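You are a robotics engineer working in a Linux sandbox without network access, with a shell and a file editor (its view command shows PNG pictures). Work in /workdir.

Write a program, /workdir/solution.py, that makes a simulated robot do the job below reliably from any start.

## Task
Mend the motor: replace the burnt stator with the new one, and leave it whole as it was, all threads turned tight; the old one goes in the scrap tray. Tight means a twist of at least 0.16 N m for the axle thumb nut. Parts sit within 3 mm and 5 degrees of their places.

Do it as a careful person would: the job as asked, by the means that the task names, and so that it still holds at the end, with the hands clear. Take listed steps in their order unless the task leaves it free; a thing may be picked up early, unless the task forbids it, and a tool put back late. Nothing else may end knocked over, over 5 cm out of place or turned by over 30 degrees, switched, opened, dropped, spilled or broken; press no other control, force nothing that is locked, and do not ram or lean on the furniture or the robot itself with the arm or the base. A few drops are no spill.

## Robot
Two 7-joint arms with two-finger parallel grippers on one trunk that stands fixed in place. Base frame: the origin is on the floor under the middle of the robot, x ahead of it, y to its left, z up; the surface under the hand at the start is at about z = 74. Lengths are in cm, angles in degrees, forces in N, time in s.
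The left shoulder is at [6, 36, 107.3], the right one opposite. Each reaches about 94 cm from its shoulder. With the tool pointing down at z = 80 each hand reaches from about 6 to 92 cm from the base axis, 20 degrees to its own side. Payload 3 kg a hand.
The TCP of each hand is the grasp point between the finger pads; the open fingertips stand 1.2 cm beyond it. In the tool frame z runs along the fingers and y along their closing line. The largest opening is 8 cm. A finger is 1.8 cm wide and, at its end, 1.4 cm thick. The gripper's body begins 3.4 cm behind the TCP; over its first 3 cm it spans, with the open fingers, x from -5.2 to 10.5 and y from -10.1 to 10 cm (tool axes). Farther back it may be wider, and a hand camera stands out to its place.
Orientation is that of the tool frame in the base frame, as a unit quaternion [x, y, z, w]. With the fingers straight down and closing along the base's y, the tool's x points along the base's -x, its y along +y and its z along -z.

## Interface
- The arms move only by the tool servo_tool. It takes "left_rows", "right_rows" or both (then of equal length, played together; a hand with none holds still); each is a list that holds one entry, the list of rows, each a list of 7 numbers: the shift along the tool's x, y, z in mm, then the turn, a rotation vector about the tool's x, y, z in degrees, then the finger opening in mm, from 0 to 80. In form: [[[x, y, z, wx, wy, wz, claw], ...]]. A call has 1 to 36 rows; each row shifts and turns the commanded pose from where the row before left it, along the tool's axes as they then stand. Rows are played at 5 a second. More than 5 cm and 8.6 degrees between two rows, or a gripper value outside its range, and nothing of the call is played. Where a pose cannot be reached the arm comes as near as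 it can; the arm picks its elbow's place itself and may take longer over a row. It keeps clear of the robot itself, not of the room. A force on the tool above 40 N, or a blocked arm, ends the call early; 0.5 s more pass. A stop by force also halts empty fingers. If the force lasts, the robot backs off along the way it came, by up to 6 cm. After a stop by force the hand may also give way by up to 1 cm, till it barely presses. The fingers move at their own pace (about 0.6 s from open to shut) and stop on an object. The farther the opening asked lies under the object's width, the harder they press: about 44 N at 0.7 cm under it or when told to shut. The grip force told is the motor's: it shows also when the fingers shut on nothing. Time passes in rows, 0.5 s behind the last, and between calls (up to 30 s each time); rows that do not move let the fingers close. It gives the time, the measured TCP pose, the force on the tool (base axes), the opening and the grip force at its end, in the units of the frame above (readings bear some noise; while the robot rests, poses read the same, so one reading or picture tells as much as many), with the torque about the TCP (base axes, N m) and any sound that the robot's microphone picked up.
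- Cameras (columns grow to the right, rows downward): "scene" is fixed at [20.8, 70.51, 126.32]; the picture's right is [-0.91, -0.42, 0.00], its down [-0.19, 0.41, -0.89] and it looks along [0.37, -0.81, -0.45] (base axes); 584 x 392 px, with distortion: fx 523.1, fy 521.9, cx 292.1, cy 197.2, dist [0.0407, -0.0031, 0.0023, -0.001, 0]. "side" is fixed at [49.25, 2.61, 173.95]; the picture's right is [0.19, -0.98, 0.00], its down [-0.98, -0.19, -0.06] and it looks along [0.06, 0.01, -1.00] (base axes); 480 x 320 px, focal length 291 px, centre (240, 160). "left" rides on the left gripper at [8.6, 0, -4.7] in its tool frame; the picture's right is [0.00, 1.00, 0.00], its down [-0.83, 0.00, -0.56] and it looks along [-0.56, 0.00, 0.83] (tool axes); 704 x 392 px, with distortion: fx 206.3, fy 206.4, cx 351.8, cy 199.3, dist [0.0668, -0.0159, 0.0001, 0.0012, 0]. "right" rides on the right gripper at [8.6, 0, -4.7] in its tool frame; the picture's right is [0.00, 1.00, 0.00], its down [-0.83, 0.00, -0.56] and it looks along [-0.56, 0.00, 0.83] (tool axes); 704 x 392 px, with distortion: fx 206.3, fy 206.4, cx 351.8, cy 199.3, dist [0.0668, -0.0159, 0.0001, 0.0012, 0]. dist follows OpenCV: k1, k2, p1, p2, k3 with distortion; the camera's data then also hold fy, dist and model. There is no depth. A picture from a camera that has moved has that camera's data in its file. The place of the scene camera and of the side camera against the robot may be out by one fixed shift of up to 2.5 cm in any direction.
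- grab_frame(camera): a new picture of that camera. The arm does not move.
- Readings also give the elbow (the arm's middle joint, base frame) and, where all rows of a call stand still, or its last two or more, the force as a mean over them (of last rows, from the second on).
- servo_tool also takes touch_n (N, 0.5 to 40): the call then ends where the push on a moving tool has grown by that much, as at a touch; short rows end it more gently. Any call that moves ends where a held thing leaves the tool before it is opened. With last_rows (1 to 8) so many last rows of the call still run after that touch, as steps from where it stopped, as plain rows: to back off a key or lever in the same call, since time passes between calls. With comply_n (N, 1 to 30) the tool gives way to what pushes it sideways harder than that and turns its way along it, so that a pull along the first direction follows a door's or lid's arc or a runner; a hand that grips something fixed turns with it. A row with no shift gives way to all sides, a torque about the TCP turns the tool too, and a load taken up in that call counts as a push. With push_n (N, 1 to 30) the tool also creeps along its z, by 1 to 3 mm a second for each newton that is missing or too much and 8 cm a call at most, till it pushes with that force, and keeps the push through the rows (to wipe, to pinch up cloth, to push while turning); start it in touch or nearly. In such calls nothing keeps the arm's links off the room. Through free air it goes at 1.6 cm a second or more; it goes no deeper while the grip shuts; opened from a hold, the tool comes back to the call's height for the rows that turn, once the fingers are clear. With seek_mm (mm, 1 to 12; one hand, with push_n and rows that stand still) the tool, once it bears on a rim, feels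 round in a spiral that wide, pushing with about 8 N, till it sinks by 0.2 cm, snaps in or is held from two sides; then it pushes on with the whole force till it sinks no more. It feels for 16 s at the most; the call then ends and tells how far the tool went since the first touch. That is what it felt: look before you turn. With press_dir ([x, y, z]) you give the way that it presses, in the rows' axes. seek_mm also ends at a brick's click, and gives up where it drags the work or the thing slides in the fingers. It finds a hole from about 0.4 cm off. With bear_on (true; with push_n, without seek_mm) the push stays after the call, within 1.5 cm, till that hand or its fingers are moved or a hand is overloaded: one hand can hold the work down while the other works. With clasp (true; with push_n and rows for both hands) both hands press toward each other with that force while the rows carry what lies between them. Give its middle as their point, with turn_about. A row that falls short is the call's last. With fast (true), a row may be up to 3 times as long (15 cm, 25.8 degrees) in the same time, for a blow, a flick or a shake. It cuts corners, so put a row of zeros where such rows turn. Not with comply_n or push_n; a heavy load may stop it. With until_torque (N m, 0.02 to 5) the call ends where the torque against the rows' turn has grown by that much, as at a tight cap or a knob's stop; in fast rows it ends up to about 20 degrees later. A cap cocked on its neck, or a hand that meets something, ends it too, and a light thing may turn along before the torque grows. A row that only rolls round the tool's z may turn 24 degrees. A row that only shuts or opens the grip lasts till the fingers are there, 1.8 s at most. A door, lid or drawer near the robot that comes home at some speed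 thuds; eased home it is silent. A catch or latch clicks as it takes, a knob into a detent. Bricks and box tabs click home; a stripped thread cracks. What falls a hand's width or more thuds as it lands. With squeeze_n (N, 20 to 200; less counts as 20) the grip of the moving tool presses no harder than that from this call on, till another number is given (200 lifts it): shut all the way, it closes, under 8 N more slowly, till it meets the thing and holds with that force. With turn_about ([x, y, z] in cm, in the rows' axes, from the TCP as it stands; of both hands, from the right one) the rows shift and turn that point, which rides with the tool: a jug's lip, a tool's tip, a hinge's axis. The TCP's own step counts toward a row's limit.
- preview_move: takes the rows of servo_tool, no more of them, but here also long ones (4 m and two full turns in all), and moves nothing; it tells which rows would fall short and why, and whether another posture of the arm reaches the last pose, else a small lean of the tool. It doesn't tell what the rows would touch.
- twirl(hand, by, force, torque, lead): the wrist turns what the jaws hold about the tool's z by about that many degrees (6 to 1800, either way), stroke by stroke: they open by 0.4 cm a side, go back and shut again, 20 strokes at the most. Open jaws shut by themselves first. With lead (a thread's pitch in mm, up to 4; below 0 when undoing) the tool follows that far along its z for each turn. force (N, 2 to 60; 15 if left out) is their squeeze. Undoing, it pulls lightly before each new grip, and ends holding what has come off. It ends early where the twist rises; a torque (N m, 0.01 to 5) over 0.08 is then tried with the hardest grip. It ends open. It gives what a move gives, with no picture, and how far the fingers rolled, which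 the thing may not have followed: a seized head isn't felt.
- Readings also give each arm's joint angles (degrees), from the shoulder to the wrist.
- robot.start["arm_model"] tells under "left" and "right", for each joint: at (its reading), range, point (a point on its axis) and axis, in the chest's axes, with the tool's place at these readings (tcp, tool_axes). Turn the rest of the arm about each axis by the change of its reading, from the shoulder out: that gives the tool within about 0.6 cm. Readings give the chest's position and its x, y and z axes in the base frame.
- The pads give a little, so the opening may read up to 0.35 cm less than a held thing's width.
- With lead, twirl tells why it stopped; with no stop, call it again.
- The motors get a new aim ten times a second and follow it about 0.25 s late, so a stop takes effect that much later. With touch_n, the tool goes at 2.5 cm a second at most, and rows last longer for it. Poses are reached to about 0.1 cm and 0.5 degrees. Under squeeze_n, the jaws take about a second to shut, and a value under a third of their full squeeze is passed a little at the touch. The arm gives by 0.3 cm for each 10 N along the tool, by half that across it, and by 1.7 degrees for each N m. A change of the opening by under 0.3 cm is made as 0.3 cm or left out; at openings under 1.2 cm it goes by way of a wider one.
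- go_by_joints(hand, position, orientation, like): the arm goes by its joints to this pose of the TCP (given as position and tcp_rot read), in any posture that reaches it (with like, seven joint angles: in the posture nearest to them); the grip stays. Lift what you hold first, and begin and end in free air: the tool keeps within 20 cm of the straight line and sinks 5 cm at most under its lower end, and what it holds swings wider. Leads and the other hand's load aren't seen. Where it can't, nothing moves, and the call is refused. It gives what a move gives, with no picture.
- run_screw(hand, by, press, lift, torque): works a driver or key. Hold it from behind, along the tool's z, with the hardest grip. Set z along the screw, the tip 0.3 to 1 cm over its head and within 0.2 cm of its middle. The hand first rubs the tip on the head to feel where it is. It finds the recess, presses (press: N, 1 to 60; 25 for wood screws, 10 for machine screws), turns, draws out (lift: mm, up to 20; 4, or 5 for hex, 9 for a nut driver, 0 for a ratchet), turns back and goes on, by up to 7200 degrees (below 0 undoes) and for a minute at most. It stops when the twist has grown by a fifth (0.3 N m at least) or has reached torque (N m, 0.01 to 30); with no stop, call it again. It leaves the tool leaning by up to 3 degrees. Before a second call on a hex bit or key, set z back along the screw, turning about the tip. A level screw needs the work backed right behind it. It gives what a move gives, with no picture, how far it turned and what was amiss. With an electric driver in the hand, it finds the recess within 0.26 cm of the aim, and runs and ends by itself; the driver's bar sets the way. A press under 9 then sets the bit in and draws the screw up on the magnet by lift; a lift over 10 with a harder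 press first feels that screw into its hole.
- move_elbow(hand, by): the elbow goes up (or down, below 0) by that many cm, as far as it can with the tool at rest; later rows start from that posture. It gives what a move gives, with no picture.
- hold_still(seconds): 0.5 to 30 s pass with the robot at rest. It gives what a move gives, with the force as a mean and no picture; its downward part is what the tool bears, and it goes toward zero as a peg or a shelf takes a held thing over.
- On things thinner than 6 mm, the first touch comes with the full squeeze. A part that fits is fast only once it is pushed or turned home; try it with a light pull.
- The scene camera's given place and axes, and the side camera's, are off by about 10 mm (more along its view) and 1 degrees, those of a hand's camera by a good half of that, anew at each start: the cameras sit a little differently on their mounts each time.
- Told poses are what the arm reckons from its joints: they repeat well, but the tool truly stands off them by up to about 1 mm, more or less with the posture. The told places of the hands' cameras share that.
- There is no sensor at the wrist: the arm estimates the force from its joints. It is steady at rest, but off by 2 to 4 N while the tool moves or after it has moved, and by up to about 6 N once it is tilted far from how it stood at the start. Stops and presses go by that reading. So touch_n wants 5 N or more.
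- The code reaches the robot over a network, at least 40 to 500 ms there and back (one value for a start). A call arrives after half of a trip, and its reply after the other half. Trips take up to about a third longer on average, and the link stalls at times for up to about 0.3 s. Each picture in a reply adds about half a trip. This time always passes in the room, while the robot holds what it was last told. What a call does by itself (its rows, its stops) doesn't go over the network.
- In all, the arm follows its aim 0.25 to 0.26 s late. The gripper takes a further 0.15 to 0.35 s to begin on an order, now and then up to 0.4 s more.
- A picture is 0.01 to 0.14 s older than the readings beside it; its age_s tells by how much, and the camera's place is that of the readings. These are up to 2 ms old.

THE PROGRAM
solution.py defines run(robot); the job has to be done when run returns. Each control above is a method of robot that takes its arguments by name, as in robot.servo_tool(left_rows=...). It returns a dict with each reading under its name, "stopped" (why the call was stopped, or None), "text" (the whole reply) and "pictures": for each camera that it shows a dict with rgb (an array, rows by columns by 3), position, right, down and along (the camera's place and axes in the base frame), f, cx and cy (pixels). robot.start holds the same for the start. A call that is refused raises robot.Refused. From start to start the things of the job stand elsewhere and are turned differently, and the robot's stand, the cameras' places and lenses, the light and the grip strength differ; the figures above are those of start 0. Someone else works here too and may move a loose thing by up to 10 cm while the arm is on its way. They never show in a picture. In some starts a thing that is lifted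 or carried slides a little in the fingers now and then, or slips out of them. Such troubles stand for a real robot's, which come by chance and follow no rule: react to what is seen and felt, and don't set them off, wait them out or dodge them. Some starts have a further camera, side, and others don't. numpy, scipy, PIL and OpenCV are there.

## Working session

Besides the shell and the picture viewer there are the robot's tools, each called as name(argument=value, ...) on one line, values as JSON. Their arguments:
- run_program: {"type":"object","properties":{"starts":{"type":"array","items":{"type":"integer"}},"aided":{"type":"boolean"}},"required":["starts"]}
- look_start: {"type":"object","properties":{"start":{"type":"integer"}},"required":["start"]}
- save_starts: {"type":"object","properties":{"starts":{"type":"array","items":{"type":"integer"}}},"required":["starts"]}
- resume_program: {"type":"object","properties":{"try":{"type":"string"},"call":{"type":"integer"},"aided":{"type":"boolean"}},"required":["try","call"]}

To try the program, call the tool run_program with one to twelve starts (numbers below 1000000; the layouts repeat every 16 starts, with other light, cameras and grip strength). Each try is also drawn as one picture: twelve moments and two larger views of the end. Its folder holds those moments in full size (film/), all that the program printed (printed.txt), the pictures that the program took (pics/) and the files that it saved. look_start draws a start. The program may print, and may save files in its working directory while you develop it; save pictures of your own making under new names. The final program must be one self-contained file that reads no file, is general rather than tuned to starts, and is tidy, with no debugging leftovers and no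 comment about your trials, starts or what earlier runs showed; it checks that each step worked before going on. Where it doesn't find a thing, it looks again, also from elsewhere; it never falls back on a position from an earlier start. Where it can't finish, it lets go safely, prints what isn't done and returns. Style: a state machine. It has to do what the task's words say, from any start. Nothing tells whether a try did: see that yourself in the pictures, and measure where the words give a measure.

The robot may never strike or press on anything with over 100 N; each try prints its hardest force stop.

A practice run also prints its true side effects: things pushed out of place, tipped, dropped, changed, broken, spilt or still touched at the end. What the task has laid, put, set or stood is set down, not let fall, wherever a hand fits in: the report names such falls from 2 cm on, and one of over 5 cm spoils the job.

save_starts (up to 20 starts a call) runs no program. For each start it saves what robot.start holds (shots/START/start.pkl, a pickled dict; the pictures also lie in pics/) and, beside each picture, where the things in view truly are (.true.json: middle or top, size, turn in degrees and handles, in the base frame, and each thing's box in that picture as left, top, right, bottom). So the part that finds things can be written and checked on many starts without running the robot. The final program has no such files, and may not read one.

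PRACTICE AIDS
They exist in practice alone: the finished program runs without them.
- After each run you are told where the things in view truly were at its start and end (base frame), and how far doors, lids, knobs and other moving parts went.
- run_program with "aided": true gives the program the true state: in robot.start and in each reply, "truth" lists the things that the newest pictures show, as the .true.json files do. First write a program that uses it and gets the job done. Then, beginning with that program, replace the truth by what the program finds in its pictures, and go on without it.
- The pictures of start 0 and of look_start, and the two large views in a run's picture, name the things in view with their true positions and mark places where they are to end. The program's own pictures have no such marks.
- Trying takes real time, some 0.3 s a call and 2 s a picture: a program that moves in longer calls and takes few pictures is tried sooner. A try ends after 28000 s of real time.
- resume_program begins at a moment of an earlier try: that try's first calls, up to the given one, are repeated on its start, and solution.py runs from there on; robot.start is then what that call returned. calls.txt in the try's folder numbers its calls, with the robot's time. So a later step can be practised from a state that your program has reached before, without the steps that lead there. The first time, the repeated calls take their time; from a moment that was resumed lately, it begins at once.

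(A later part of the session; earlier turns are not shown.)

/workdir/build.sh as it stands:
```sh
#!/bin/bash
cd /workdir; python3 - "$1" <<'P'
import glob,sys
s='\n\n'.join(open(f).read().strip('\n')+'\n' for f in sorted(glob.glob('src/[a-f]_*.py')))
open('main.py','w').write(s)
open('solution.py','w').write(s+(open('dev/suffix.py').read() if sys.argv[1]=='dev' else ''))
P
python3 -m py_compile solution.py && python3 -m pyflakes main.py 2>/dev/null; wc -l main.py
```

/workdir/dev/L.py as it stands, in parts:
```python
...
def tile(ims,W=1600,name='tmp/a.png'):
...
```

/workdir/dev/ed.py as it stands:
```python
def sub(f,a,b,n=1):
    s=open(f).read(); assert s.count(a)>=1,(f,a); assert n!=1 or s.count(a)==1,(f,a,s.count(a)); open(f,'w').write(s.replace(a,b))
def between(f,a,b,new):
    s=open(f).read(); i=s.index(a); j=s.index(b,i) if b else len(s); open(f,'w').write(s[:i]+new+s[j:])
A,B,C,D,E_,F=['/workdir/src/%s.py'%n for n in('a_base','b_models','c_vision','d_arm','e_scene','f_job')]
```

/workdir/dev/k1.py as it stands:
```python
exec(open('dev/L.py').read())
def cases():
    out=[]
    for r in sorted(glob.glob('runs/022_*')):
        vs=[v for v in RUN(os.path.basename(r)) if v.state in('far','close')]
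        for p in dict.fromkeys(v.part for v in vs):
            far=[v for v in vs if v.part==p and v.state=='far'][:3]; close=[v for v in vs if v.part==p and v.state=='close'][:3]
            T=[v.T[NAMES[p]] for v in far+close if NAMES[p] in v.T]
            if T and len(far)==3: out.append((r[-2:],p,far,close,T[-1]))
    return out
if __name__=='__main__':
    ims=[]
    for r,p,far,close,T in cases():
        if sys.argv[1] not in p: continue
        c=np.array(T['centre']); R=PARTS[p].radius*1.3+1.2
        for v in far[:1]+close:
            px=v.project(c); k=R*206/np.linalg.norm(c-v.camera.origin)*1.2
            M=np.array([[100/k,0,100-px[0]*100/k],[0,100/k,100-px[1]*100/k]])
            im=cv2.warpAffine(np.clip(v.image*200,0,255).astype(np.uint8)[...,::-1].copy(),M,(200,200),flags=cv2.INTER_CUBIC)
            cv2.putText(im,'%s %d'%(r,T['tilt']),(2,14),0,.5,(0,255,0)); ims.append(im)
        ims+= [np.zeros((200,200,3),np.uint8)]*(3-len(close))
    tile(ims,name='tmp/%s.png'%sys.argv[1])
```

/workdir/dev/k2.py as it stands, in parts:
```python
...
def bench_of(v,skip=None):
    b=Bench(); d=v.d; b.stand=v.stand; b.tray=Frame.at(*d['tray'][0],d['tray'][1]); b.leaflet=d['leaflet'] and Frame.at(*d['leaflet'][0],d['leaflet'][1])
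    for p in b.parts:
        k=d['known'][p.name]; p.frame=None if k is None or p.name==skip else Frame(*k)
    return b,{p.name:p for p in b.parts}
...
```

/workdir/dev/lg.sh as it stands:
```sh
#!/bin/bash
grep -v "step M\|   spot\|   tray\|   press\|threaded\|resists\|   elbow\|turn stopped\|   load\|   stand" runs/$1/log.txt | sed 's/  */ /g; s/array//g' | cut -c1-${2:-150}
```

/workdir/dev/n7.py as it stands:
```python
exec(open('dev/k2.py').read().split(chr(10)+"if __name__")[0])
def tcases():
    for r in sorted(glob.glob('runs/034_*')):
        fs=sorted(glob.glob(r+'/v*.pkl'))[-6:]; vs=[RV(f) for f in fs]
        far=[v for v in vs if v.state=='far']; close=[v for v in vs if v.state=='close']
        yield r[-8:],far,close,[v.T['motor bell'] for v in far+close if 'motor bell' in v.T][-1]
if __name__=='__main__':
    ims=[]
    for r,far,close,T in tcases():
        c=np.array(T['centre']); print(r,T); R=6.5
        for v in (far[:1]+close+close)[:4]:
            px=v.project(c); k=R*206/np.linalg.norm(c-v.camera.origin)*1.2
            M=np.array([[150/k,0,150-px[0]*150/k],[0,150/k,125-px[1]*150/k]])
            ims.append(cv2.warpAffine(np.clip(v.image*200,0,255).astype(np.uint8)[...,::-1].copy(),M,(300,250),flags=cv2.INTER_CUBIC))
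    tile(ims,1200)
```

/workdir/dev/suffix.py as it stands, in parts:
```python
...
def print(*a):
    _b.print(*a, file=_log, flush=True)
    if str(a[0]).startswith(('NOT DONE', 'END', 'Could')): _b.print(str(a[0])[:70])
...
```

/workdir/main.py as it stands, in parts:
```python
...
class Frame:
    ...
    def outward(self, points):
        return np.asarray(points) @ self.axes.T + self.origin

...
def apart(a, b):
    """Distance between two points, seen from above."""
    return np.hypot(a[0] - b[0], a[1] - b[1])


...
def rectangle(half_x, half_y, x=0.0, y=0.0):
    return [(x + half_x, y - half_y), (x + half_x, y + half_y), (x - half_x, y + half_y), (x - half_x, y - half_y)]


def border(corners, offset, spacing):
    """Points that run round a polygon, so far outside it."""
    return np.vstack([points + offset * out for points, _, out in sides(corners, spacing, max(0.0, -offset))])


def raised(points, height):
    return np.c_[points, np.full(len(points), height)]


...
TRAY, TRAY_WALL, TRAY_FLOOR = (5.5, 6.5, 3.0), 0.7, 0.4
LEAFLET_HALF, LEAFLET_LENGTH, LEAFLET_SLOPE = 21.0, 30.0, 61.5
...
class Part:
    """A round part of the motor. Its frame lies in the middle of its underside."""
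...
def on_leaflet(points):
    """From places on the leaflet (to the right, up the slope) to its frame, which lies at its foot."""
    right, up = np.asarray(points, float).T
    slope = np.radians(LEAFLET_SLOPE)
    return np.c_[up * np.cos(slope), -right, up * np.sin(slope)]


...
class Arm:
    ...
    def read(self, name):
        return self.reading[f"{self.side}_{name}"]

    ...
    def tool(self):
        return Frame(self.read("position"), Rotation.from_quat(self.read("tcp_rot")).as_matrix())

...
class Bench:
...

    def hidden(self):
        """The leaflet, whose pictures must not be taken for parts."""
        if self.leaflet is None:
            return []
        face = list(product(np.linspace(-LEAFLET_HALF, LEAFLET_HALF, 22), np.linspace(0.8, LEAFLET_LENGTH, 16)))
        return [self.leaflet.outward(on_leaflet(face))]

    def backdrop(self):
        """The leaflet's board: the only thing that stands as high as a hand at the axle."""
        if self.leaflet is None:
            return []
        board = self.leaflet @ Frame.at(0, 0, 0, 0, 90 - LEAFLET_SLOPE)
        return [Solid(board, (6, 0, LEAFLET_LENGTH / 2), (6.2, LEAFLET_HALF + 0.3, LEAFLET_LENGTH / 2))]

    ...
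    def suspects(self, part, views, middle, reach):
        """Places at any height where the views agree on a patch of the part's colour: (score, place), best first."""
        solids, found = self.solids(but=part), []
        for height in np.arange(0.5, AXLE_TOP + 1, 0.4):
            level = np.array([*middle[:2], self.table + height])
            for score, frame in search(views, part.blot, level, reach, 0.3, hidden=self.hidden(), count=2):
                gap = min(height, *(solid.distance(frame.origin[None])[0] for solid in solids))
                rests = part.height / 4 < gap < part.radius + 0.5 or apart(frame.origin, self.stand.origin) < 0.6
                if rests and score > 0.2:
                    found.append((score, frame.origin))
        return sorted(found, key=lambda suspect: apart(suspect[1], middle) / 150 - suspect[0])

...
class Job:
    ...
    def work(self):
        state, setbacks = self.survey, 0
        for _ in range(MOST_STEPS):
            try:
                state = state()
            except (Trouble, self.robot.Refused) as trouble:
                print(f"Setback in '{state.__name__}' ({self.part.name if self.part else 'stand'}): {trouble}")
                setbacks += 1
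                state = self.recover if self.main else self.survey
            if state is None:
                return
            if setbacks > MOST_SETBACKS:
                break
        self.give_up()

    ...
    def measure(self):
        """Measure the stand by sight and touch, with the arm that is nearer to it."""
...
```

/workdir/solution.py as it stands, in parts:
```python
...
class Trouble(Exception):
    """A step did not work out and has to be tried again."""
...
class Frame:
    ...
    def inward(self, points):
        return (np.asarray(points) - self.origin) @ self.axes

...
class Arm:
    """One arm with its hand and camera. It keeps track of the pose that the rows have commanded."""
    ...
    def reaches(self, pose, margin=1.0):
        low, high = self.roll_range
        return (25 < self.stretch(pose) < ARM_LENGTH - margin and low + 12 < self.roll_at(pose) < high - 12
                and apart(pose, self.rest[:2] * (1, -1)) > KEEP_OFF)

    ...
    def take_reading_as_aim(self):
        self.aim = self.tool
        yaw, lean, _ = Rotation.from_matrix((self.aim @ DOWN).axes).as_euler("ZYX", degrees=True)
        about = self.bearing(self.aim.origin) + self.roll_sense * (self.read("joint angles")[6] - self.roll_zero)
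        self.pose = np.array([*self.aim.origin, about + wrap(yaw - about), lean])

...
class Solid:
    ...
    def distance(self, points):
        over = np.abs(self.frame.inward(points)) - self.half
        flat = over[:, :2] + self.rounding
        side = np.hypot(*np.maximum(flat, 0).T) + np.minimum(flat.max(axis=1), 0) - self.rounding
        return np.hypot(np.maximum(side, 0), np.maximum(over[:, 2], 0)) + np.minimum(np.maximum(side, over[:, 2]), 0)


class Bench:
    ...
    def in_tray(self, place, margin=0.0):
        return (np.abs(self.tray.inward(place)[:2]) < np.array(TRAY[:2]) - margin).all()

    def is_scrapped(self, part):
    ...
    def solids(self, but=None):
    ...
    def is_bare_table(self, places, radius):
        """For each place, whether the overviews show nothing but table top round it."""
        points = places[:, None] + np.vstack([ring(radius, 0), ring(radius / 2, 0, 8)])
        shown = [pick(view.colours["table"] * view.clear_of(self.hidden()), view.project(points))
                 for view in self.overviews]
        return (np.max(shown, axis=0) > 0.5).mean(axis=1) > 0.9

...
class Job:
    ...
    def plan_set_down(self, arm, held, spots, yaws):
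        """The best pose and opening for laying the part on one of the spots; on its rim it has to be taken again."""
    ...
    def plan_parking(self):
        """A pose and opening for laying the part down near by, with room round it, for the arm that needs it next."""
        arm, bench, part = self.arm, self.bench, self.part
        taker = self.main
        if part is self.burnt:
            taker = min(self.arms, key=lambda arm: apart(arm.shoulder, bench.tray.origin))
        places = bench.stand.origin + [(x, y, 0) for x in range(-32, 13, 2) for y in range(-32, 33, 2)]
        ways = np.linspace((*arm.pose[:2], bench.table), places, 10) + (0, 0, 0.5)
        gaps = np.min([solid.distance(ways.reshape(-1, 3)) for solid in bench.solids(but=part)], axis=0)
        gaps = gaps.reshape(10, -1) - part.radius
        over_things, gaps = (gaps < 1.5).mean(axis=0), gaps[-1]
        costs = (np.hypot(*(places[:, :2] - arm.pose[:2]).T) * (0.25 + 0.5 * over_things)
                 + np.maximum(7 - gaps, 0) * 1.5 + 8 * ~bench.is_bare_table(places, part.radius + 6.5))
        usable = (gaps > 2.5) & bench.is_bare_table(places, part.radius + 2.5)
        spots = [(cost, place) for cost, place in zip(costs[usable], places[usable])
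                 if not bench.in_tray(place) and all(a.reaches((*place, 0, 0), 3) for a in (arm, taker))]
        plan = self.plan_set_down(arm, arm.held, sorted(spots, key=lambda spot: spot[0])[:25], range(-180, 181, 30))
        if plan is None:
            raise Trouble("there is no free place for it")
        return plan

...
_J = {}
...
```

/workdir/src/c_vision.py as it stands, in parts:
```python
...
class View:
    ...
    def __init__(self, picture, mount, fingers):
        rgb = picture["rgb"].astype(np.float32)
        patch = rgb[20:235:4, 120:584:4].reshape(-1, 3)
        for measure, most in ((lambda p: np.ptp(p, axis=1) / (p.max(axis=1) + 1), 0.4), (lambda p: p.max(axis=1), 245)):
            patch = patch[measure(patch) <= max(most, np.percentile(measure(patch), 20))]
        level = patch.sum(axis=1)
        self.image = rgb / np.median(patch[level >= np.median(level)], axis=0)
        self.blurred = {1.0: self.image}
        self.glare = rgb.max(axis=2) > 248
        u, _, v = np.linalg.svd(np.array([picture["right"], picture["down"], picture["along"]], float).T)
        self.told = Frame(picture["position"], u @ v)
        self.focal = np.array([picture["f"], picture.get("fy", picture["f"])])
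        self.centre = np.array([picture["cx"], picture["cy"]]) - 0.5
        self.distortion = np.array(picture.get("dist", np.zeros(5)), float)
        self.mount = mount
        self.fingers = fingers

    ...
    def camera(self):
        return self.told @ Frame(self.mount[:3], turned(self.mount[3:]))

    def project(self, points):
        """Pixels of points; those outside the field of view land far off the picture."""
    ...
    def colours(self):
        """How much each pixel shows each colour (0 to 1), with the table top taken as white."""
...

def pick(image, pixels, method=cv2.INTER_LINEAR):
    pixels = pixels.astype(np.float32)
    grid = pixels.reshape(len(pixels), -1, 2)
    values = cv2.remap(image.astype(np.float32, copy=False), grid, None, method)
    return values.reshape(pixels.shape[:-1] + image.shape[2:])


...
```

View /workdir/tmp/a.png

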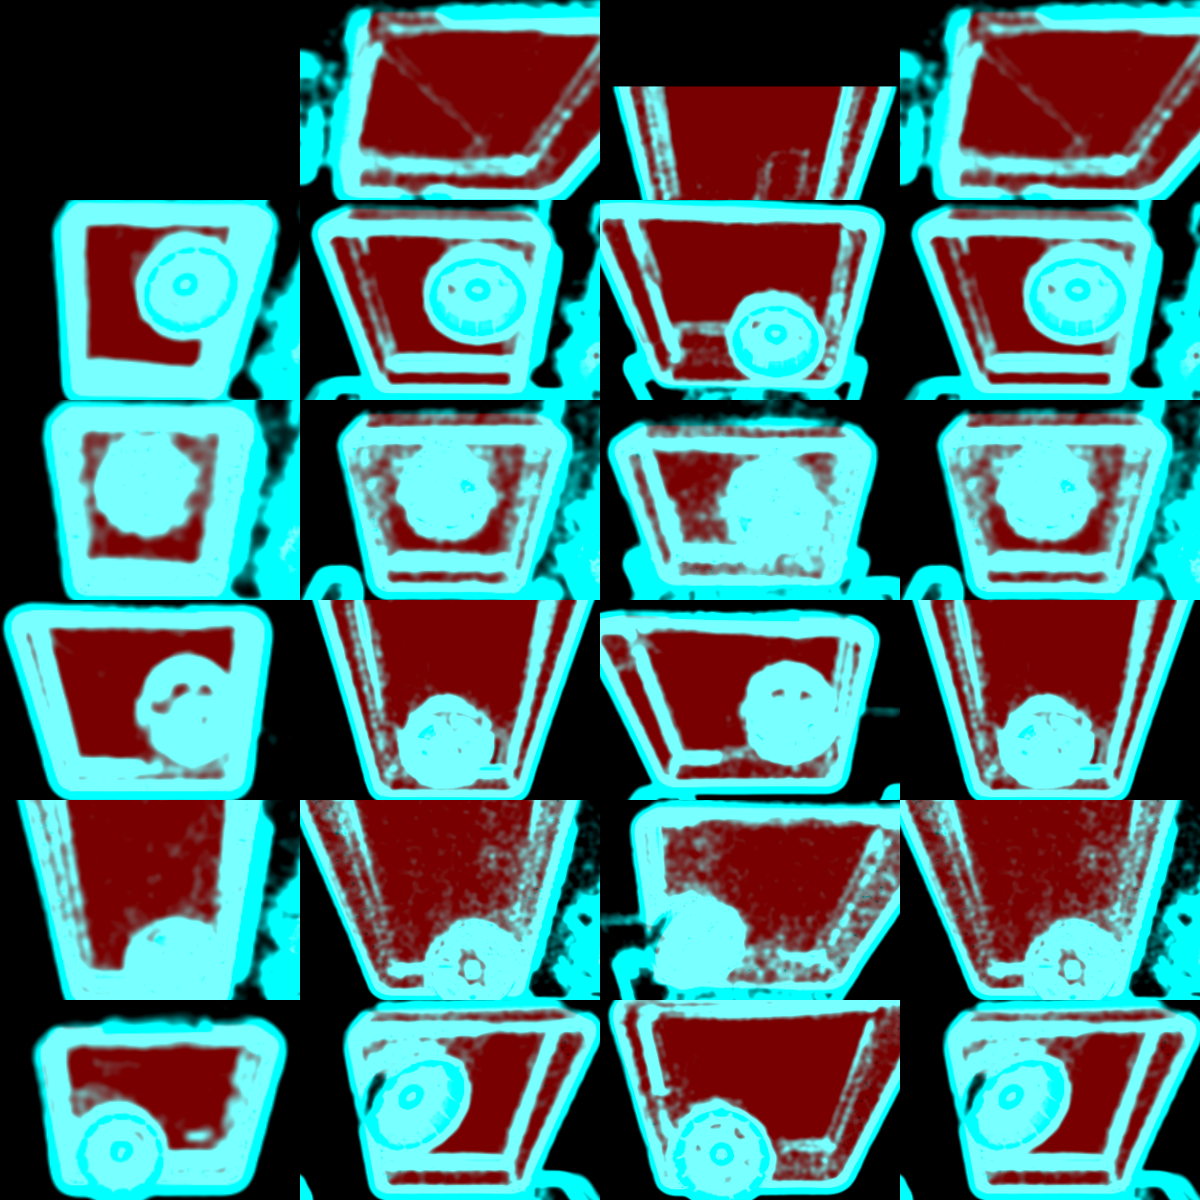

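```bash
cd /workdir && python3 - <<'P'
exec(open('dev/ed.py').read())
sub(C,'''        for measure, most in ((lambda p: np.ptp(p, axis=1) / (p.max(axis=1) + 1), 0.4), (lambda p: p.max(axis=1), 245)):
            patch = patch[measure(patch) <= max(most, np.percentile(measure(patch), 20))]
''','''        patch = patch[at_most(np.ptp(patch, axis=1) / (patch.max(axis=1) + 1), 0.4)]
        patch = patch[at_most(patch.max(axis=1), 245)]
''')
sub(C,'''def pick(image, pixels''','''def at_most(values, limit):
    """Which values keep under a limit; a fifth of them at least."""
    return values <= max(limit, np.percentile(values, 20))


def pick(image, pixels''')
between(E_,'    def hidden(self):','    def backdrop','''    def hidden(self, part=None):
        """What must not be taken for a part: the leaflet with its pictures, and the tray if it has the same colour."""
        face = list(product(np.linspace(-LEAFLET_HALF, LEAFLET_HALF, 22), np.linspace(0.8, LEAFLET_LENGTH, 16)))
        bodies = [] if self.leaflet is None else [self.leaflet.outward(on_leaflet(face))]
        if part is not None and part.tint == "red":
            rim = border(rectangle(*TRAY[:2]), 0.2, 1.0)
            bodies.append(self.tray.outward(np.vstack([raised(rim, 0), raised(rim, TRAY[2])])))
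        return bodies

''')
sub(E_,'hidden=self.hidden(), count=2)','hidden=self.hidden(part), count=2)')
P
cat > dev/o1.py <<'P'
exec(open('dev/n7.py').read().split(chr(10)+"if __name__")[0])
def V3(r,n):
    fs=[f for f in sorted(glob.glob('runs/%s/v*.pkl'%r)) if int(f[-7:-4])<=n][-3:]; return [RV(f) for f in fs]
def test(name,vs,c):
    b,P=bench_of(vs[0],'bell'); part=P['bell']
    for v in vs: v.colours['bell']=np.maximum(v.colours['red'],v.colours['black'])
    for blot in (part.blot,tuple(('bell',w,p) for _,w,p in part.blot)):
        Part.blot=blot
        print(name,blot[0][0],[(round(float(s),2),round(float(apart(p,c)),1)) for s,p in b.suspects(part,vs,vs[0].tool.origin,19)[:12]])
    Part.blot=old
old=Part.blot
r,far,close,T=next(tcases()); test(r,close,np.array(T['centre']))
print([f[-7:-4] for f in sorted(glob.glob('runs/033_start154/v*.pkl'))])
for n in (173,201,315): test(n,V3('033_start154',n),np.array([55.9,-11.7]))
test(143,V3('033_start154',143),np.array([68,-9.9]))
P
OMP_NUM_THREADS=1 python3 dev/o1.py
```

```text
4_start0 red [(0.32, 0.7), (0.32, 0.9), (0.32, 2.2), (0.31, 1.6), (0.31, 1.5), (0.3, 0.7), (0.31, 2.5), (0.3, 1.5), (0.29, 2.3), (0.27, 0.9), (0.26, 1.0), (0.24, 2.0)]
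4_start0 bell [(0.68, 0.4), (0.65, 0.3), (0.64, 1.0), (0.62, 1.3), (0.7, 14.1), (0.61, 1.0), (0.61, 1.5), (0.69, 13.8), (0.59, 1.0), (0.57, 1.0), (0.57, 1.5), (0.57, 1.1)]
['003', '004', '010', '013', '015', '018', '025', '027', '030', '032', '095', '108', '120', '122', '124', '126', '141', '143', '146', '148', '151', '153', '171', '173', '176', '178', '181', '183', '186', '188', '198', '200', '203', '206', '209', '211', '213', '215', '218', '220', '223', '225', '228', '230', '233', '235', '238', '240', '243', '245', '251', '254', '256', '259', '261', '263', '266', '268', '271', '273', '276', '278', '284', '286', '288', '291', '293', '296', '298', '300', '302', '308', '310', '313', '315', '334', '336', '339', '341', '350', '352', '360', '363', '378', '381', '389', '397', '399', '408', '410', '412', '414', '416', '418', '421', '430', '437', '440', '448', '465', '469', '477', '485', '487', '498', '507', '510', '518', '592', '595']
173 red [(0.39, 1.0), (0.36, 0.9), (0.37, 1.0), (0.36, 0.9), (0.36, 0.8), (0.34, 1.2), (0.33, 0.4), (0.23, 12.5), (0.3, 1.7), (0.25, 1.3), (0.23, 1.2), (0.23, 1.2)]
173 bell [(0.7, 0.5), (0.7, 0.1), (0.67, 0.5), (0.66, 0.4), (0.62, 0.5), (0.57, 0.6), (0.54, 0.6), (0.43, 17.7), (0.43, 18.6), (0.47, 24.9), (0.43, 19.4), (0.42, 23.7)]
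201 red [(0.41, 27.6), (0.34, 27.2), (0.33, 27.4), (0.32, 22.2), (0.3, 26.8), (0.29, 21.9), (0.29, 27.0), (0.29, 26.7), (0.25, 23.9), (0.26, 22.2), (0.26, 22.5), (0.26, 25.9)]
201 bell [(0.63, 24.7), (0.63, 24.7), (0.62, 24.7), (0.61, 24.7), (0.56, 22.0), (0.55, 22.2), (0.57, 25.4), (0.54, 22.4), (0.53, 21.6), (0.53, 24.7), (0.54, 25.2), (0.51, 21.8)]
315 red [(0.56, 0.3), (0.55, 0.3), (0.54, 0.6), (0.53, 1.0), (0.53, 0.5), (0.52, 1.2), (0.5, 1.1), (0.45, 1.7), (0.43, 1.7), (0.41, 1.8), (0.37, 1.9), (0.34, 1.8)]
315 bell [(0.84, 0.3), (0.83, 0.1), (0.82, 0.3), (0.77, 0.9), (0.75, 1.5), (0.75, 1.8), (0.72, 2.1), (0.57, 1.7), (0.56, 1.8), (0.54, 1.8), (0.54, 1.6), (0.45, 2.4)]
143 red [(0.42, 15.0), (0.41, 15.2), (0.39, 15.1), (0.39, 15.2), (0.37, 15.7), (0.34, 15.0), (0.41, 0.1), (0.32, 17.5), (0.32, 17.5), (0.4, 0.3), (0.36, 0.1), (0.25, 16.3)]
143 bell [(0.54, 14.7), (0.52, 15.6), (0.53, 14.8), (0.52, 17.5), (0.5, 15.4), (0.49, 15.0), (0.49, 17.0), (0.48, 13.8), (0.48, 13.5), (0.48, 14.5), (0.46, 15.2), (0.47, 13.8)]
```

```bash
cd /workdir && python3 - <<'P'
exec(open('dev/ed.py').read())
sub(E_,'''        return (np.abs(self.tray.inward(place)[:2]) < np.array(TRAY[:2]) - margin).all()
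''','''        return (np.abs(self.tray.inward(place)[..., :2]) < np.array(TRAY[:2]) - margin).all(axis=-1)
''')
between(F,'        gaps = np.min([solid.distance(ways','        plan = self.plan_set_down(arm, arm.held, sorted','''        gaps = np.min([solid.distance(ways.reshape(-1, 3)) for solid in bench.solids(but=part)], axis=0)
        gaps = gaps.reshape(10, -1) - part.radius
        over_things, over_tray, gaps = (gaps < 1.5).mean(axis=0), bench.in_tray(ways[2:], -3).any(axis=0), gaps[-1]
        costs = (np.hypot(*(places[:, :2] - arm.pose[:2]).T) * (0.25 + 0.5 * over_things) + 8 * over_tray
                 + np.maximum(7 - gaps, 0) * 1.5 + 8 * ~bench.is_bare_table(places, part.radius + 6.5))
        usable = (gaps > 2.5) & bench.is_bare_table(places, part.radius + 2.5) & ~bench.in_tray(places)
        spots = [(cost, place) for cost, place in zip(costs[usable], places[usable])
                 if all(each.reaches((*place, 0, 0), 3) for each in (arm, taker))]
''')
P
cat > dev/toss4.py <<'P'

# ======== slip harness: recovery test ========
import random
MOST_STEPS, MOST_SETBACKS = 400, 25
_send = Arm.send
def send(self, rows, bearing=False, **options):
    job = _J['job']
    if self.held is None or bearing or options or len(rows) < 4 or _J.get('slips', 0) >= 4 or _J['state'] in ('recover', 'start_thread'):
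        return _send(self, rows, bearing, **options)
    rnd = _J.setdefault('rnd', random.Random(int(self.shoulder[2] * 1e4 + job.bench.stand.origin[0] * 1e5)))
    if rnd.random() > 0.016 * len(rows): return _send(self, rows, bearing, **options)
    _J['slips'] = _J.get('slips', 0) + 1
    k = rnd.randrange(0, len(rows) - 2); wide = 10 * min(8, self.gap + 1.0)
    print('TOSS', job.part.name, 'row', k, 'of', len(rows))
    rows = (rows[:k] + [r[:6] + [wide] for r in rows[k:k + 5]])[:34] + [[0.0] * 6 + [wide]] * 2
    _send(self, rows, True); self.take_reading_as_aim(); self.opening = wide / 10
    raise Trouble('tossed')
Arm.send = send
P
./build.sh dev; cat dev/toss4.py >> solution.py
```

```text
1657 main.py
```

run_program(starts=[10,26,8,9,12,6,0,1,2,3,4,5], aided=true)

```text
start 10: the program ran to its end; ended at 735 s after 402 calls; force stops 0; side effects: none; picture: runs/035_start10/film.png
truly, at the start (base frame, cm): new stator middle [66.3, -18.0, 74.7], turned 164.0 degrees; brass collar middle [75.5, 4.0, 81.5], turned -90.0 degrees; motor bell middle [75.5, 4.0, 79.9], turned -90.0 degrees; axle thumb nut middle [75.5, 4.0, 82.6], turned -90.0 degrees; burnt stator middle [75.5, 4.0, 79.5], turned -90.0 degrees; scrap tray top [65.4, 4.5, 74.4], turned 89.0 degrees; scrap tray middle [65.4, 4.5, 75.5], turned 89.0 degrees
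truly, at the end (base frame, cm): new stator middle [75.5, 4.0, 79.5], turned -89.0 degrees; brass collar middle [75.5, 4.0, 81.5], turned -90.0 degrees; motor bell middle [75.5, 4.0, 79.9], turned -89.0 degrees; axle thumb nut middle [75.5, 4.0, 82.6], turned -79.0 degrees; burnt stator middle [65.5, 4.5, 75.1], turned -61.0 degrees; scrap tray top [65.4, 4.6, 74.4], turned 90.0 degrees
END calls 402 t 734 cpu 38

start 26: the program ran to its end; ended at 901 s after 456 calls; force stops 0; side effects: none; picture: runs/035_start26/film.png
truly, at the start (base frame, cm): new stator middle [66.3, -18.0, 74.7], turned 164.0 degrees; brass collar middle [75.5, 4.0, 81.5], turned -90.0 degrees; motor bell middle [75.5, 4.0, 79.9], turned -90.0 degrees; axle thumb nut middle [75.5, 4.0, 82.6], turned -90.0 degrees; burnt stator middle [75.5, 4.0, 79.5], turned -90.0 degrees; scrap tray top [65.4, 4.5, 74.4], turned 89.0 degrees; scrap tray middle [65.4, 4.5, 75.5], turned 89.0 degrees
truly, at the end (base frame, cm): new stator middle [75.5, 4.0, 79.5], turned -89.0 degrees; brass collar middle [75.5, 4.0, 81.5], turned -136.0 degrees; motor bell middle [75.5, 4.0, 79.9], turned -94.0 degrees; axle thumb nut middle [75.5, 4.0, 82.6], turned -73.0 degrees; burnt stator middle [65.4, 4.5, 75.1], turned -61.0 degrees; scrap tray top [65.4, 4.5, 74.4], turned 89.0 degrees
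END calls 456 t 900 cpu 31

start 8: the program ran to its end; ended at 818 s after 378 calls; force stops 0; side effects: none; picture: runs/035_start8/film.png
truly, at the start (base frame, cm): new stator middle [83.8, -2.7, 74.7], turned -94.0 degrees; brass collar middle [75.5, -1.0, 81.5], turned -90.0 degrees; motor bell middle [75.5, -1.0, 79.9], turned -90.0 degrees; axle thumb nut middle [75.5, -1.0, 82.6], turned -90.0 degrees; burnt stator middle [75.5, -1.0, 79.5], turned -90.0 degrees; scrap tray top [77.0, 23.0, 74.4], turned -90.0 degrees; scrap tray middle [77.0, 23.0, 75.5], turned -90.0 degrees
truly, at the end (base frame, cm): new stator middle [75.5, -1.0, 79.5], turned -91.0 degrees; brass collar middle [75.5, -1.0, 81.5], turned -163.0 degrees; motor bell middle [75.5, -1.0, 79.9], turned -97.0 degrees; axle thumb nut middle [75.5, -1.0, 82.6], turned -11.0 degrees; burnt stator middle [77.0, 22.7, 75.1], turned -120.0 degrees; scrap tray top [77.0, 23.0, 74.4], turned -90.0 degrees
END calls 378 t 818 cpu 29

start 9: the program ran to its end; ended at 975 s after 503 calls; force stops 0; side effects: none; picture: runs/035_start9/film.png
truly, at the start (base frame, cm): new stator middle [58.4, -15.5, 74.7], turned 78.0 degrees; brass collar middle [50.5, -11.0, 81.5], turned -90.0 degrees; motor bell middle [50.5, -11.0, 79.9], turned -90.0 degrees; axle thumb nut middle [50.5, -11.0, 82.6], turned -90.0 degrees; burnt stator middle [50.5, -11.0, 79.5], turned -90.0 degrees; scrap tray top [52.0, 13.0, 74.4], turned -90.0 degrees; scrap tray middle [52.0, 13.0, 75.5], turned -90.0 degrees; leaflet middle [79.7, -10.0, 87.3], turned -103.0 degrees
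truly, at the end (base frame, cm): new stator middle [50.5, -11.0, 79.5], turned -91.0 degrees; brass collar middle [50.5, -11.0, 81.5], turned 169.0 degrees; motor bell middle [50.5, -11.0, 79.9], turned 139.0 degrees; axle thumb nut middle [50.5, -11.0, 82.6], turned -79.0 degrees; burnt stator middle [51.8, 10.2, 75.1], turned -63.0 degrees; scrap tray top [52.0, 13.0, 74.4], turned -90.0 degrees; scrap tray middle [52.0, 13.0, 75.5], turned -90.0 degrees
END calls 503 t 975 cpu 50

start 12: the program ran to its end; ended at 921 s after 513 calls; force stops 0; side effects: none; picture: runs/035_start12/film.png
truly, at the start (base frame, cm): new stator middle [62.4, -28.9, 74.7], turned -126.0 degrees; brass collar middle [80.5, -11.0, 81.5], turned -90.0 degrees; motor bell middle [80.5, -11.0, 79.9], turned -90.0 degrees; axle thumb nut middle [80.5, -11.0, 82.6], turned -90.0 degrees; burnt stator middle [80.5, -11.0, 79.5], turned -90.0 degrees; scrap tray top [82.0, 13.0, 74.4], turned -90.0 degrees; leaflet middle [96.4, -20.4, 87.3], turned -93.0 degrees; scrap tray middle [82.0, 13.0, 75.5], turned -90.0 degrees
truly, at the end (base frame, cm): new stator middle [80.5, -11.0, 79.5], turned -91.0 degrees; brass collar middle [80.5, -11.0, 81.5], turned -154.0 degrees; motor bell middle [80.5, -11.0, 79.9], turned -95.0 degrees; axle thumb nut middle [80.5, -11.0, 82.6], turned -83.0 degrees; burnt stator middle [80.7, 13.1, 75.1], turned -48.0 degrees; scrap tray top [82.0, 13.0, 74.4], turned -90.0 degrees
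END calls 513 t 921 cpu 50

start 6: the program ran to its end; ended at 792 s after 410 calls; force stops 0; side effects: none; picture: runs/035_start6/film.png
truly, at the start (base frame, cm): new stator middle [86.0, -23.6, 74.7], turned 30.0 degrees; brass collar middle [75.5, -6.0, 81.5], turned -90.0 degrees; motor bell middle [75.5, -6.0, 79.9], turned -90.0 degrees; axle thumb nut middle [75.5, -6.0, 82.6], turned -90.0 degrees; burnt stator middle [75.5, -6.0, 79.5], turned -90.0 degrees; scrap tray top [77.0, 18.0, 74.4], turned -90.0 degrees; scrap tray middle [77.0, 18.0, 75.5], turned -90.0 degrees
truly, at the end (base frame, cm): new stator middle [75.5, -6.0, 79.5], turned -91.0 degrees; brass collar middle [75.5, -6.0, 81.5], turned -90.0 degrees; motor bell middle [75.5, -6.0, 79.9], turned -91.0 degrees; axle thumb nut middle [75.5, -6.0, 82.6], turned -81.0 degrees; burnt stator middle [77.1, 18.0, 75.1], turned -65.0 degrees; scrap tray top [77.0, 18.0, 74.4], turned -90.0 degrees
END calls 410 t 792 cpu 35

start 0: the program ran to its end; ended at 698 s after 318 calls; force stops 0; side effects: none; picture: runs/035_start0/film.png
truly, at the start (base frame, cm): new stator middle [47.9, -11.1, 74.7], turned 106.0 degrees; brass collar middle [65.5, -1.0, 81.5], turned -90.0 degrees; motor bell middle [65.5, -1.0, 79.9], turned -90.0 degrees; axle thumb nut middle [65.5, -1.0, 82.6], turned -90.0 degrees; burnt stator middle [65.5, -1.0, 79.5], turned -90.0 degrees; scrap tray top [67.0, 23.0, 74.4], turned -90.0 degrees; scrap tray middle [67.0, 23.0, 75.5], turned -90.0 degrees
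truly, at the end (base frame, cm): new stator middle [65.5, -1.0, 79.5], turned -91.0 degrees; brass collar middle [65.5, -1.0, 81.5], turned -90.0 degrees; motor bell middle [65.5, -1.0, 79.9], turned -89.0 degrees; axle thumb nut middle [65.5, -1.0, 82.6], turned -77.0 degrees; burnt stator middle [67.1, 23.0, 75.1], turned -121.0 degrees; scrap tray top [67.0, 23.0, 74.4], turned -90.0 degrees
END calls 318 t 697 cpu 21

start 1: the program ran to its end; ended at 908 s after 479 calls; force stops 0; side effects: none; picture: runs/035_start1/film.png
truly, at the start (base frame, cm): new stator middle [56.7, -10.9, 74.7], turned -9.0 degrees; brass collar middle [70.5, -6.0, 81.5], turned -90.0 degrees; motor bell middle [70.5, -6.0, 79.9], turned -90.0 degrees; axle thumb nut middle [70.5, -6.0, 82.6], turned -90.0 degrees; burnt stator middle [70.5, -6.0, 79.5], turned -90.0 degrees; scrap tray top [72.0, 18.0, 74.4], turned -90.0 degrees; scrap tray middle [72.0, 18.0, 75.5], turned -90.0 degrees
truly, at the end (base frame, cm): new stator middle [70.5, -6.0, 79.5], turned -91.0 degrees; brass collar middle [70.5, -6.0, 81.5], turned -91.0 degrees; motor bell middle [70.5, -6.0, 79.9], turned -92.0 degrees; axle thumb nut middle [70.5, -6.0, 82.6], turned -126.0 degrees; burnt stator middle [72.0, 17.8, 75.1], turned -90.0 degrees; scrap tray top [72.0, 18.0, 74.4], turned -90.0 degrees
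END calls 479 t 908 cpu 37

start 2: the program ran to its end; ended at 1239 s after 680 calls; force stops 0; side effects: none; picture: runs/035_start2/film.png
truly, at the start (base frame, cm): new stator middle [61.5, -16.5, 74.7], turned 129.0 degrees; brass collar middle [70.5, -16.0, 81.5], turned -90.0 degrees; motor bell middle [70.5, -16.0, 79.9], turned -90.0 degrees; axle thumb nut middle [70.5, -16.0, 82.6], turned -90.0 degrees; burnt stator middle [70.5, -16.0, 79.5], turned -90.0 degrees; scrap tray top [72.0, 8.0, 74.4], turned -90.0 degrees; scrap tray middle [72.0, 8.0, 75.5], turned -90.0 degrees
truly, at the end (base frame, cm): new stator middle [70.5, -16.0, 79.5], turned -90.0 degrees; brass collar middle [70.5, -16.0, 81.5], turned -90.0 degrees; motor bell middle [70.5, -16.0, 79.9], turned -91.0 degrees; axle thumb nut middle [55.1, -7.9, 75.3], turned 74.0 degrees; burnt stator middle [70.5, 7.9, 75.1], turned -90.0 degrees; scrap tray top [72.0, 8.0, 74.4], turned -90.0 degrees
NOT DONE:
END calls 680 t 1239 cpu 63

start 3: the program ran to its end; ended at 597 s after 343 calls; force stops 0; side effects: none; picture: runs/035_start3/film.png
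truly, at the start (base frame, cm): new stator middle [70.8, -28.1, 74.7], turned 105.0 degrees; brass collar middle [65.5, -11.0, 81.5], turned -90.0 degrees; motor bell middle [65.5, -11.0, 79.9], turned -90.0 degrees; axle thumb nut middle [65.5, -11.0, 82.6], turned -90.0 degrees; burnt stator middle [65.5, -11.0, 79.5], turned -90.0 degrees; scrap tray top [67.0, 13.0, 74.4], turned -90.0 degrees; scrap tray middle [67.0, 13.0, 75.5], turned -90.0 degrees
truly, at the end (base frame, cm): new stator middle [65.5, -11.0, 79.5], turned -90.0 degrees; brass collar middle [65.5, -11.0, 81.5], turned -75.0 degrees; motor bell middle [65.5, -11.0, 79.9], turned -91.0 degrees; axle thumb nut middle [65.5, -11.0, 82.6], turned -83.0 degrees; burnt stator middle [67.1, 13.0, 75.1], turned -120.0 degrees; scrap tray top [67.0, 13.0, 74.4], turned -90.0 degrees
END calls 343 t 597 cpu 25

start 4: the program ran to its end; ended at 701 s after 378 calls; force stops 0; side effects: none; picture: runs/035_start4/film.png
truly, at the start (base frame, cm): new stator middle [62.0, 1.8, 74.7], turned 91.0 degrees; brass collar middle [65.5, -11.0, 81.5], turned -90.0 degrees; motor bell middle [65.5, -11.0, 79.9], turned -90.0 degrees; axle thumb nut middle [65.5, -11.0, 82.6], turned -90.0 degrees; burnt stator middle [65.5, -11.0, 79.5], turned -90.0 degrees; scrap tray top [67.0, 13.0, 74.4], turned -90.0 degrees; scrap tray middle [67.0, 13.0, 75.5], turned -90.0 degrees; leaflet middle [84.2, -21.7, 87.3], turned -88.0 degrees
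truly, at the end (base frame, cm): new stator middle [65.5, -11.0, 79.5], turned -90.0 degrees; brass collar middle [65.5, -11.0, 81.5], turned 175.0 degrees; motor bell middle [65.5, -11.0, 79.9], turned -38.0 degrees; axle thumb nut middle [65.5, -11.0, 82.6], turned -81.0 degrees; burnt stator middle [67.0, 13.0, 75.1], turned -120.0 degrees; scrap tray top [67.0, 13.0, 74.4], turned -90.0 degrees
END calls 378 t 701 cpu 27

start 5: the program ran to its end; ended at 775 s after 433 calls; force stops 0; side effects: none; picture: runs/035_start5/film.png
truly, at the start (base frame, cm): new stator middle [55.6, -14.8, 74.7], turned 10.0 degrees; brass collar middle [70.5, -1.0, 81.5], turned -90.0 degrees; motor bell middle [70.5, -1.0, 79.9], turned -90.0 degrees; axle thumb nut middle [70.5, -1.0, 82.6], turned -90.0 degrees; burnt stator middle [70.5, -1.0, 79.5], turned -90.0 degrees; scrap tray top [72.0, 23.0, 74.4], turned -90.0 degrees; scrap tray middle [72.0, 23.0, 75.5], turned -90.0 degrees
truly, at the end (base frame, cm): new stator middle [70.5, -1.0, 79.5], turned -90.0 degrees; brass collar middle [70.5, -1.0, 81.5], turned 179.0 degrees; motor bell middle [70.5, -1.0, 79.9], turned -94.0 degrees; axle thumb nut middle [70.5, -1.0, 82.6], turned -78.0 degrees; burnt stator middle [72.0, 22.9, 75.1], turned -120.0 degrees; scrap tray top [72.0, 23.0, 74.4], turned -90.0 degrees
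END calls 433 t 774 cpu 45
```

```bash
cd /workdir; for r in runs/035_start*; do echo "$r toss $(grep -c TOSS $r/log.txt) setbacks $(grep -c Setback $r/log.txt) | $(grep Setback $r/log.txt | grep -v 'tossed\|slipped' | sed 's/Setback in //' | sort | uniq -c | tr '\n' ';' | sed 's/  */ /g')"; done; dev/lg.sh 035_start2 160 | awk '/pick thumb nut/{f=1} f' | head -90
```

```text
runs/035_start0 toss 2 setbacks 2 | 
runs/035_start1 toss 4 setbacks 6 |  2 'fit_on' (bell): it does not go over the axle;
runs/035_start10 toss 3 setbacks 3 | 
runs/035_start12 toss 4 setbacks 8 |  1 'fit_on' (collar): it does not go over the axle;
runs/035_start2 toss 4 setbacks 4 | 
runs/035_start26 toss 4 setbacks 4 | 
runs/035_start3 toss 2 setbacks 2 | 
runs/035_start4 toss 4 setbacks 4 | 
runs/035_start5 toss 4 setbacks 5 | 
runs/035_start6 toss 4 setbacks 4 | 
runs/035_start8 toss 4 setbacks 4 | 
runs/035_start9 toss 4 setbacks 4 | 
[252 t456] pick thumb nut
 grasp [56.44 -5.89 75.4 -0.59 0. ] 4.52 right
TOSS thumb nut row 4 of 8
Setback in 'pick' (thumb nut): tossed
[260 t470] recover thumb nut
[261 t472] find thumb nut
 identify v270 thumb nut at [56.47 -5.86 75.3 ] -> [56.47 -5.84 74. ] y0.0 t0 T ([56.5, -5.9], 74.0, 157.0, 0)
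[270 t485] pick thumb nut
 grasp [ 56.47 -5.84 75.4 -22.48 0. ] 4.52 right
[278 t499] fit_on thumb nut
TOSS thumb nut row 11 of 22
Setback in 'fit_on' (thumb nut): tossed
[279 t504] recover thumb nut
[280 t505] find thumb nut
 identify v291 thumb nut at [ 64.41 -11.43 75.3 ] -> [ 64.37 -11.4 75.59] y-177.6 t159 T ([64.6, -11.4], 73.8, -15.0, 161)
[291 t520] pick thumb nut
 grasp [ 64.6 -11.36 76.44 174.86 -6. ] 4.624334990040372 right
[299 t539] park thumb nut
 parking [ 55.59 -8.55 76.48 -30. 48. ] 4.52
[305 t557] find thumb nut
 identify v315 thumb nut at [69.2 -9.71 79.3 ] -> None T ([55.1, -7.9], 73.5, 74.0, 90)
 identify v321 thumb nut at [72.8 -8.21 75.7 ] -> None T ([55.1, -7.9], 73.5, 74.0, 90)
 identify v327 thumb nut at [68.6 -8.21 76.1 ] -> None T ([55.1, -7.9], 73.5, 74.0, 90)
 identify v338 thumb nut at [71.09 -9.38 78.5 ] -> None T ([55.1, -7.9], 73.5, 74.0, 90)
 identify v344 thumb nut at [ 70.49 -20.18 79.3 ] -> None T ([55.1, -7.9], 73.5, 74.0, 90)
 identify v349 thumb nut at [ 69.89 -11.48 80.9 ] -> None T ([55.1, -7.9], 73.5, 74.0, 90)
 identify v360 thumb nut at [66.39 -7.88 75.3 ] -> None T ([55.1, -7.9], 73.5, 74.0, 90)
 identify v376 thumb nut at [ 73.19 -21.18 75.7 ] -> None T ([55.1, -7.9], 73.5, 74.0, 90)
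 identify v385 thumb nut at [ 73.49 -24.48 75.3 ] -> None T ([55.1, -7.9], 73.5, 74.0, 90)
 identify v392 thumb nut at [ 71.09 -22.68 79.3 ] -> None T ([55.1, -7.9], 73.5, 74.0, 90)
 identify v403 thumb nut at [ 72.89 -11.68 75.3 ] -> None T ([55.1, -7.9], 73.5, 74.0, 90)
 identify v408 thumb nut at [70.19 -6.88 79.3 ] -> None T ([55.1, -7.9], 73.5, 74.0, 90)
 identify v422 thumb nut at [ 39.09 -31.38 74.5 ] -> None T ([55.1, -7.9], 73.5, 74.0, 90)
 identify v427 thumb nut at [ 39.09 -19.08 75.3 ] -> None T ([55.1, -7.9], 73.5, 74.0, 90)
 identify v435 thumb nut at [ 66.09 -24.48 75.3 ] -> None T ([55.1, -7.9], 73.5, 74.0, 90)
 identify v456 thumb nut at [39.09 24.62 75.3 ] -> None T ([55.1, -7.9], 73.5, 74.0, 90)
 identify v485 thumb nut at [ 23.29 -20.18 75.7 ] -> None T ([55.1, -7.9], 73.5, 74.0, 90)
 identify v486 thumb nut at [ 23.29 -25.88 75.7 ] -> None T ([55.1, -7.9], 73.5, 74.0, 90)
The thumb nut is not to be found.
[486 t880] find thumb nut
 identify v496 thumb nut at [69.2 -9.71 78.9 ] -> None T ([55.1, -7.9], 73.5, 74.0, 90)
 identify v502 thumb nut at [73.1 -8.51 75.7 ] -> None T ([55.1, -7.9], 73.5, 74.0, 90)
 identify v508 thumb nut at [68.6 -8.21 76.1 ] -> None T ([55.1, -7.9], 73.5, 74.0, 90)
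 identify v522 thumb nut at [ 70.49 -20.18 78.5 ] -> None T ([55.1, -7.9], 73.5, 74.0, 90)
 identify v527 thumb nut at [ 69.89 -11.48 80.9 ] -> None T ([55.1, -7.9], 73.5, 74.0, 90)
 identify v534 thumb nut at [ 68.39 -19.28 81.7 ] -> None T ([55.1, -7.9], 73.5, 74.0, 90)
 identify v545 thumb nut at [66.39 -7.88 75.3 ] -> None T ([55.1, -7.9], 73.5, 74.0, 90)
 identify v561 thumb nut at [ 72.89 -21.18 76.5 ] -> None T ([55.1, -7.9], 73.5, 74.0, 90)
 identify v570 thumb nut at [ 73.79 -24.48 75.3 ] -> None T ([55.1, -7.9], 73.5, 74.0, 90)
 identify v577 thumb nut at [ 71.09 -22.98 79.3 ] -> None T ([55.1, -7.9], 73.5, 74.0, 90)
 identify v588 thumb nut at [ 72.29 -10.78 76.5 ] -> None T ([55.1, -7.9], 73.5, 74.0, 90)
 identify v593 thumb nut at [70.19 -7.18 79.7 ] -> None T ([55.1, -7.9], 73.5, 74.0, 90)
 identify v599 thumb nut at [ 67.19 -12.88 76.1 ] -> None T ([55.1, -7.9], 73.5, 74.0, 90)
 identify v613 thumb nut at [ 39.09 -31.38 74.5 ] -> None T ([55.1, -7.9], 73.5, 74.0, 90)
 identify v623 thumb nut at [ 66.09 -24.78 75.3 ] -> None T ([55.1, -7.9], 73.5, 74.0, 90)
 identify v628 thumb nut at [ 39.09 -19.68 74.9 ] -> None T ([55.1, -7.9], 73.5, 74.0, 90)
 identify v641 thumb nut at [38.79 24.92 74.5 ] -> None T ([55.1, -7.9], 73.5, 74.0, 90)
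 identify v646 thumb nut at [39.39 23.12 75.3 ] -> None T ([55.1, -7.9], 73.5, 74.0, 90)
 identify v675 thumb nut at [ 22.69 -19.88 74.9 ] -> None T ([55.1, -7.9], 73.5, 74.0, 90)
 identify v676 thumb nut at [ 23.29 -25.88 75.7 ] -> None T ([55.1, -7.9], 73.5, 74.0, 90)
The thumb nut is not to be found.
[676 t1226] recover thumb nut
NOT DONE: thumb nut not fitted, nut not tight
END calls 680 t 1239 cpu 63
```

```bash
cd /workdir && ls runs/035_start2 | grep v3[01]; cat > dev/o2.py <<'P'
exec(open('dev/k2.py').read().split(chr(10)+"if __name__")[0])
def V3(r,n,k=3):
    fs=[f for f in sorted(glob.glob('runs/%s/v*.pkl'%r)) if int(f[-7:-4])<=n][-k:]; return [RV(f) for f in fs]
def crop(v,c,R,im=None,S=250):
    px=v.project(c); k=R*206/np.linalg.norm(c-v.camera.origin)*1.2
    M=np.array([[S/2/k,0,S/2-px[0]*S/2/k],[0,S/2/k,S/2-px[1]*S/2/k]])
    im=np.clip(v.image*200,0,255).astype(np.uint8)[...,::-1].copy() if im is None else im
    return cv2.warpAffine(im,M,(S,S),flags=cv2.INTER_CUBIC)
if __name__=='__main__':
    vs=V3('035_start2',311); c=np.array([55.1,-7.9,75.3]); print([v.path for v in vs])
    tile([crop(v,c,4) for v in vs]+[crop(v,c,4,(np.dstack([v.colours['steel'],v.colours['table']*.5,v.colours['black']])*255).astype(np.uint8)) for v in vs],1500)
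P
OMP_NUM_THREADS=1 python3 dev/o2.py
```

```text
v308.pkl
v310.pkl
v313.pkl
v315.pkl
v318.pkl
['runs/035_start2/v291.pkl', 'runs/035_start2/v308.pkl', 'runs/035_start2/v310.pkl']
```

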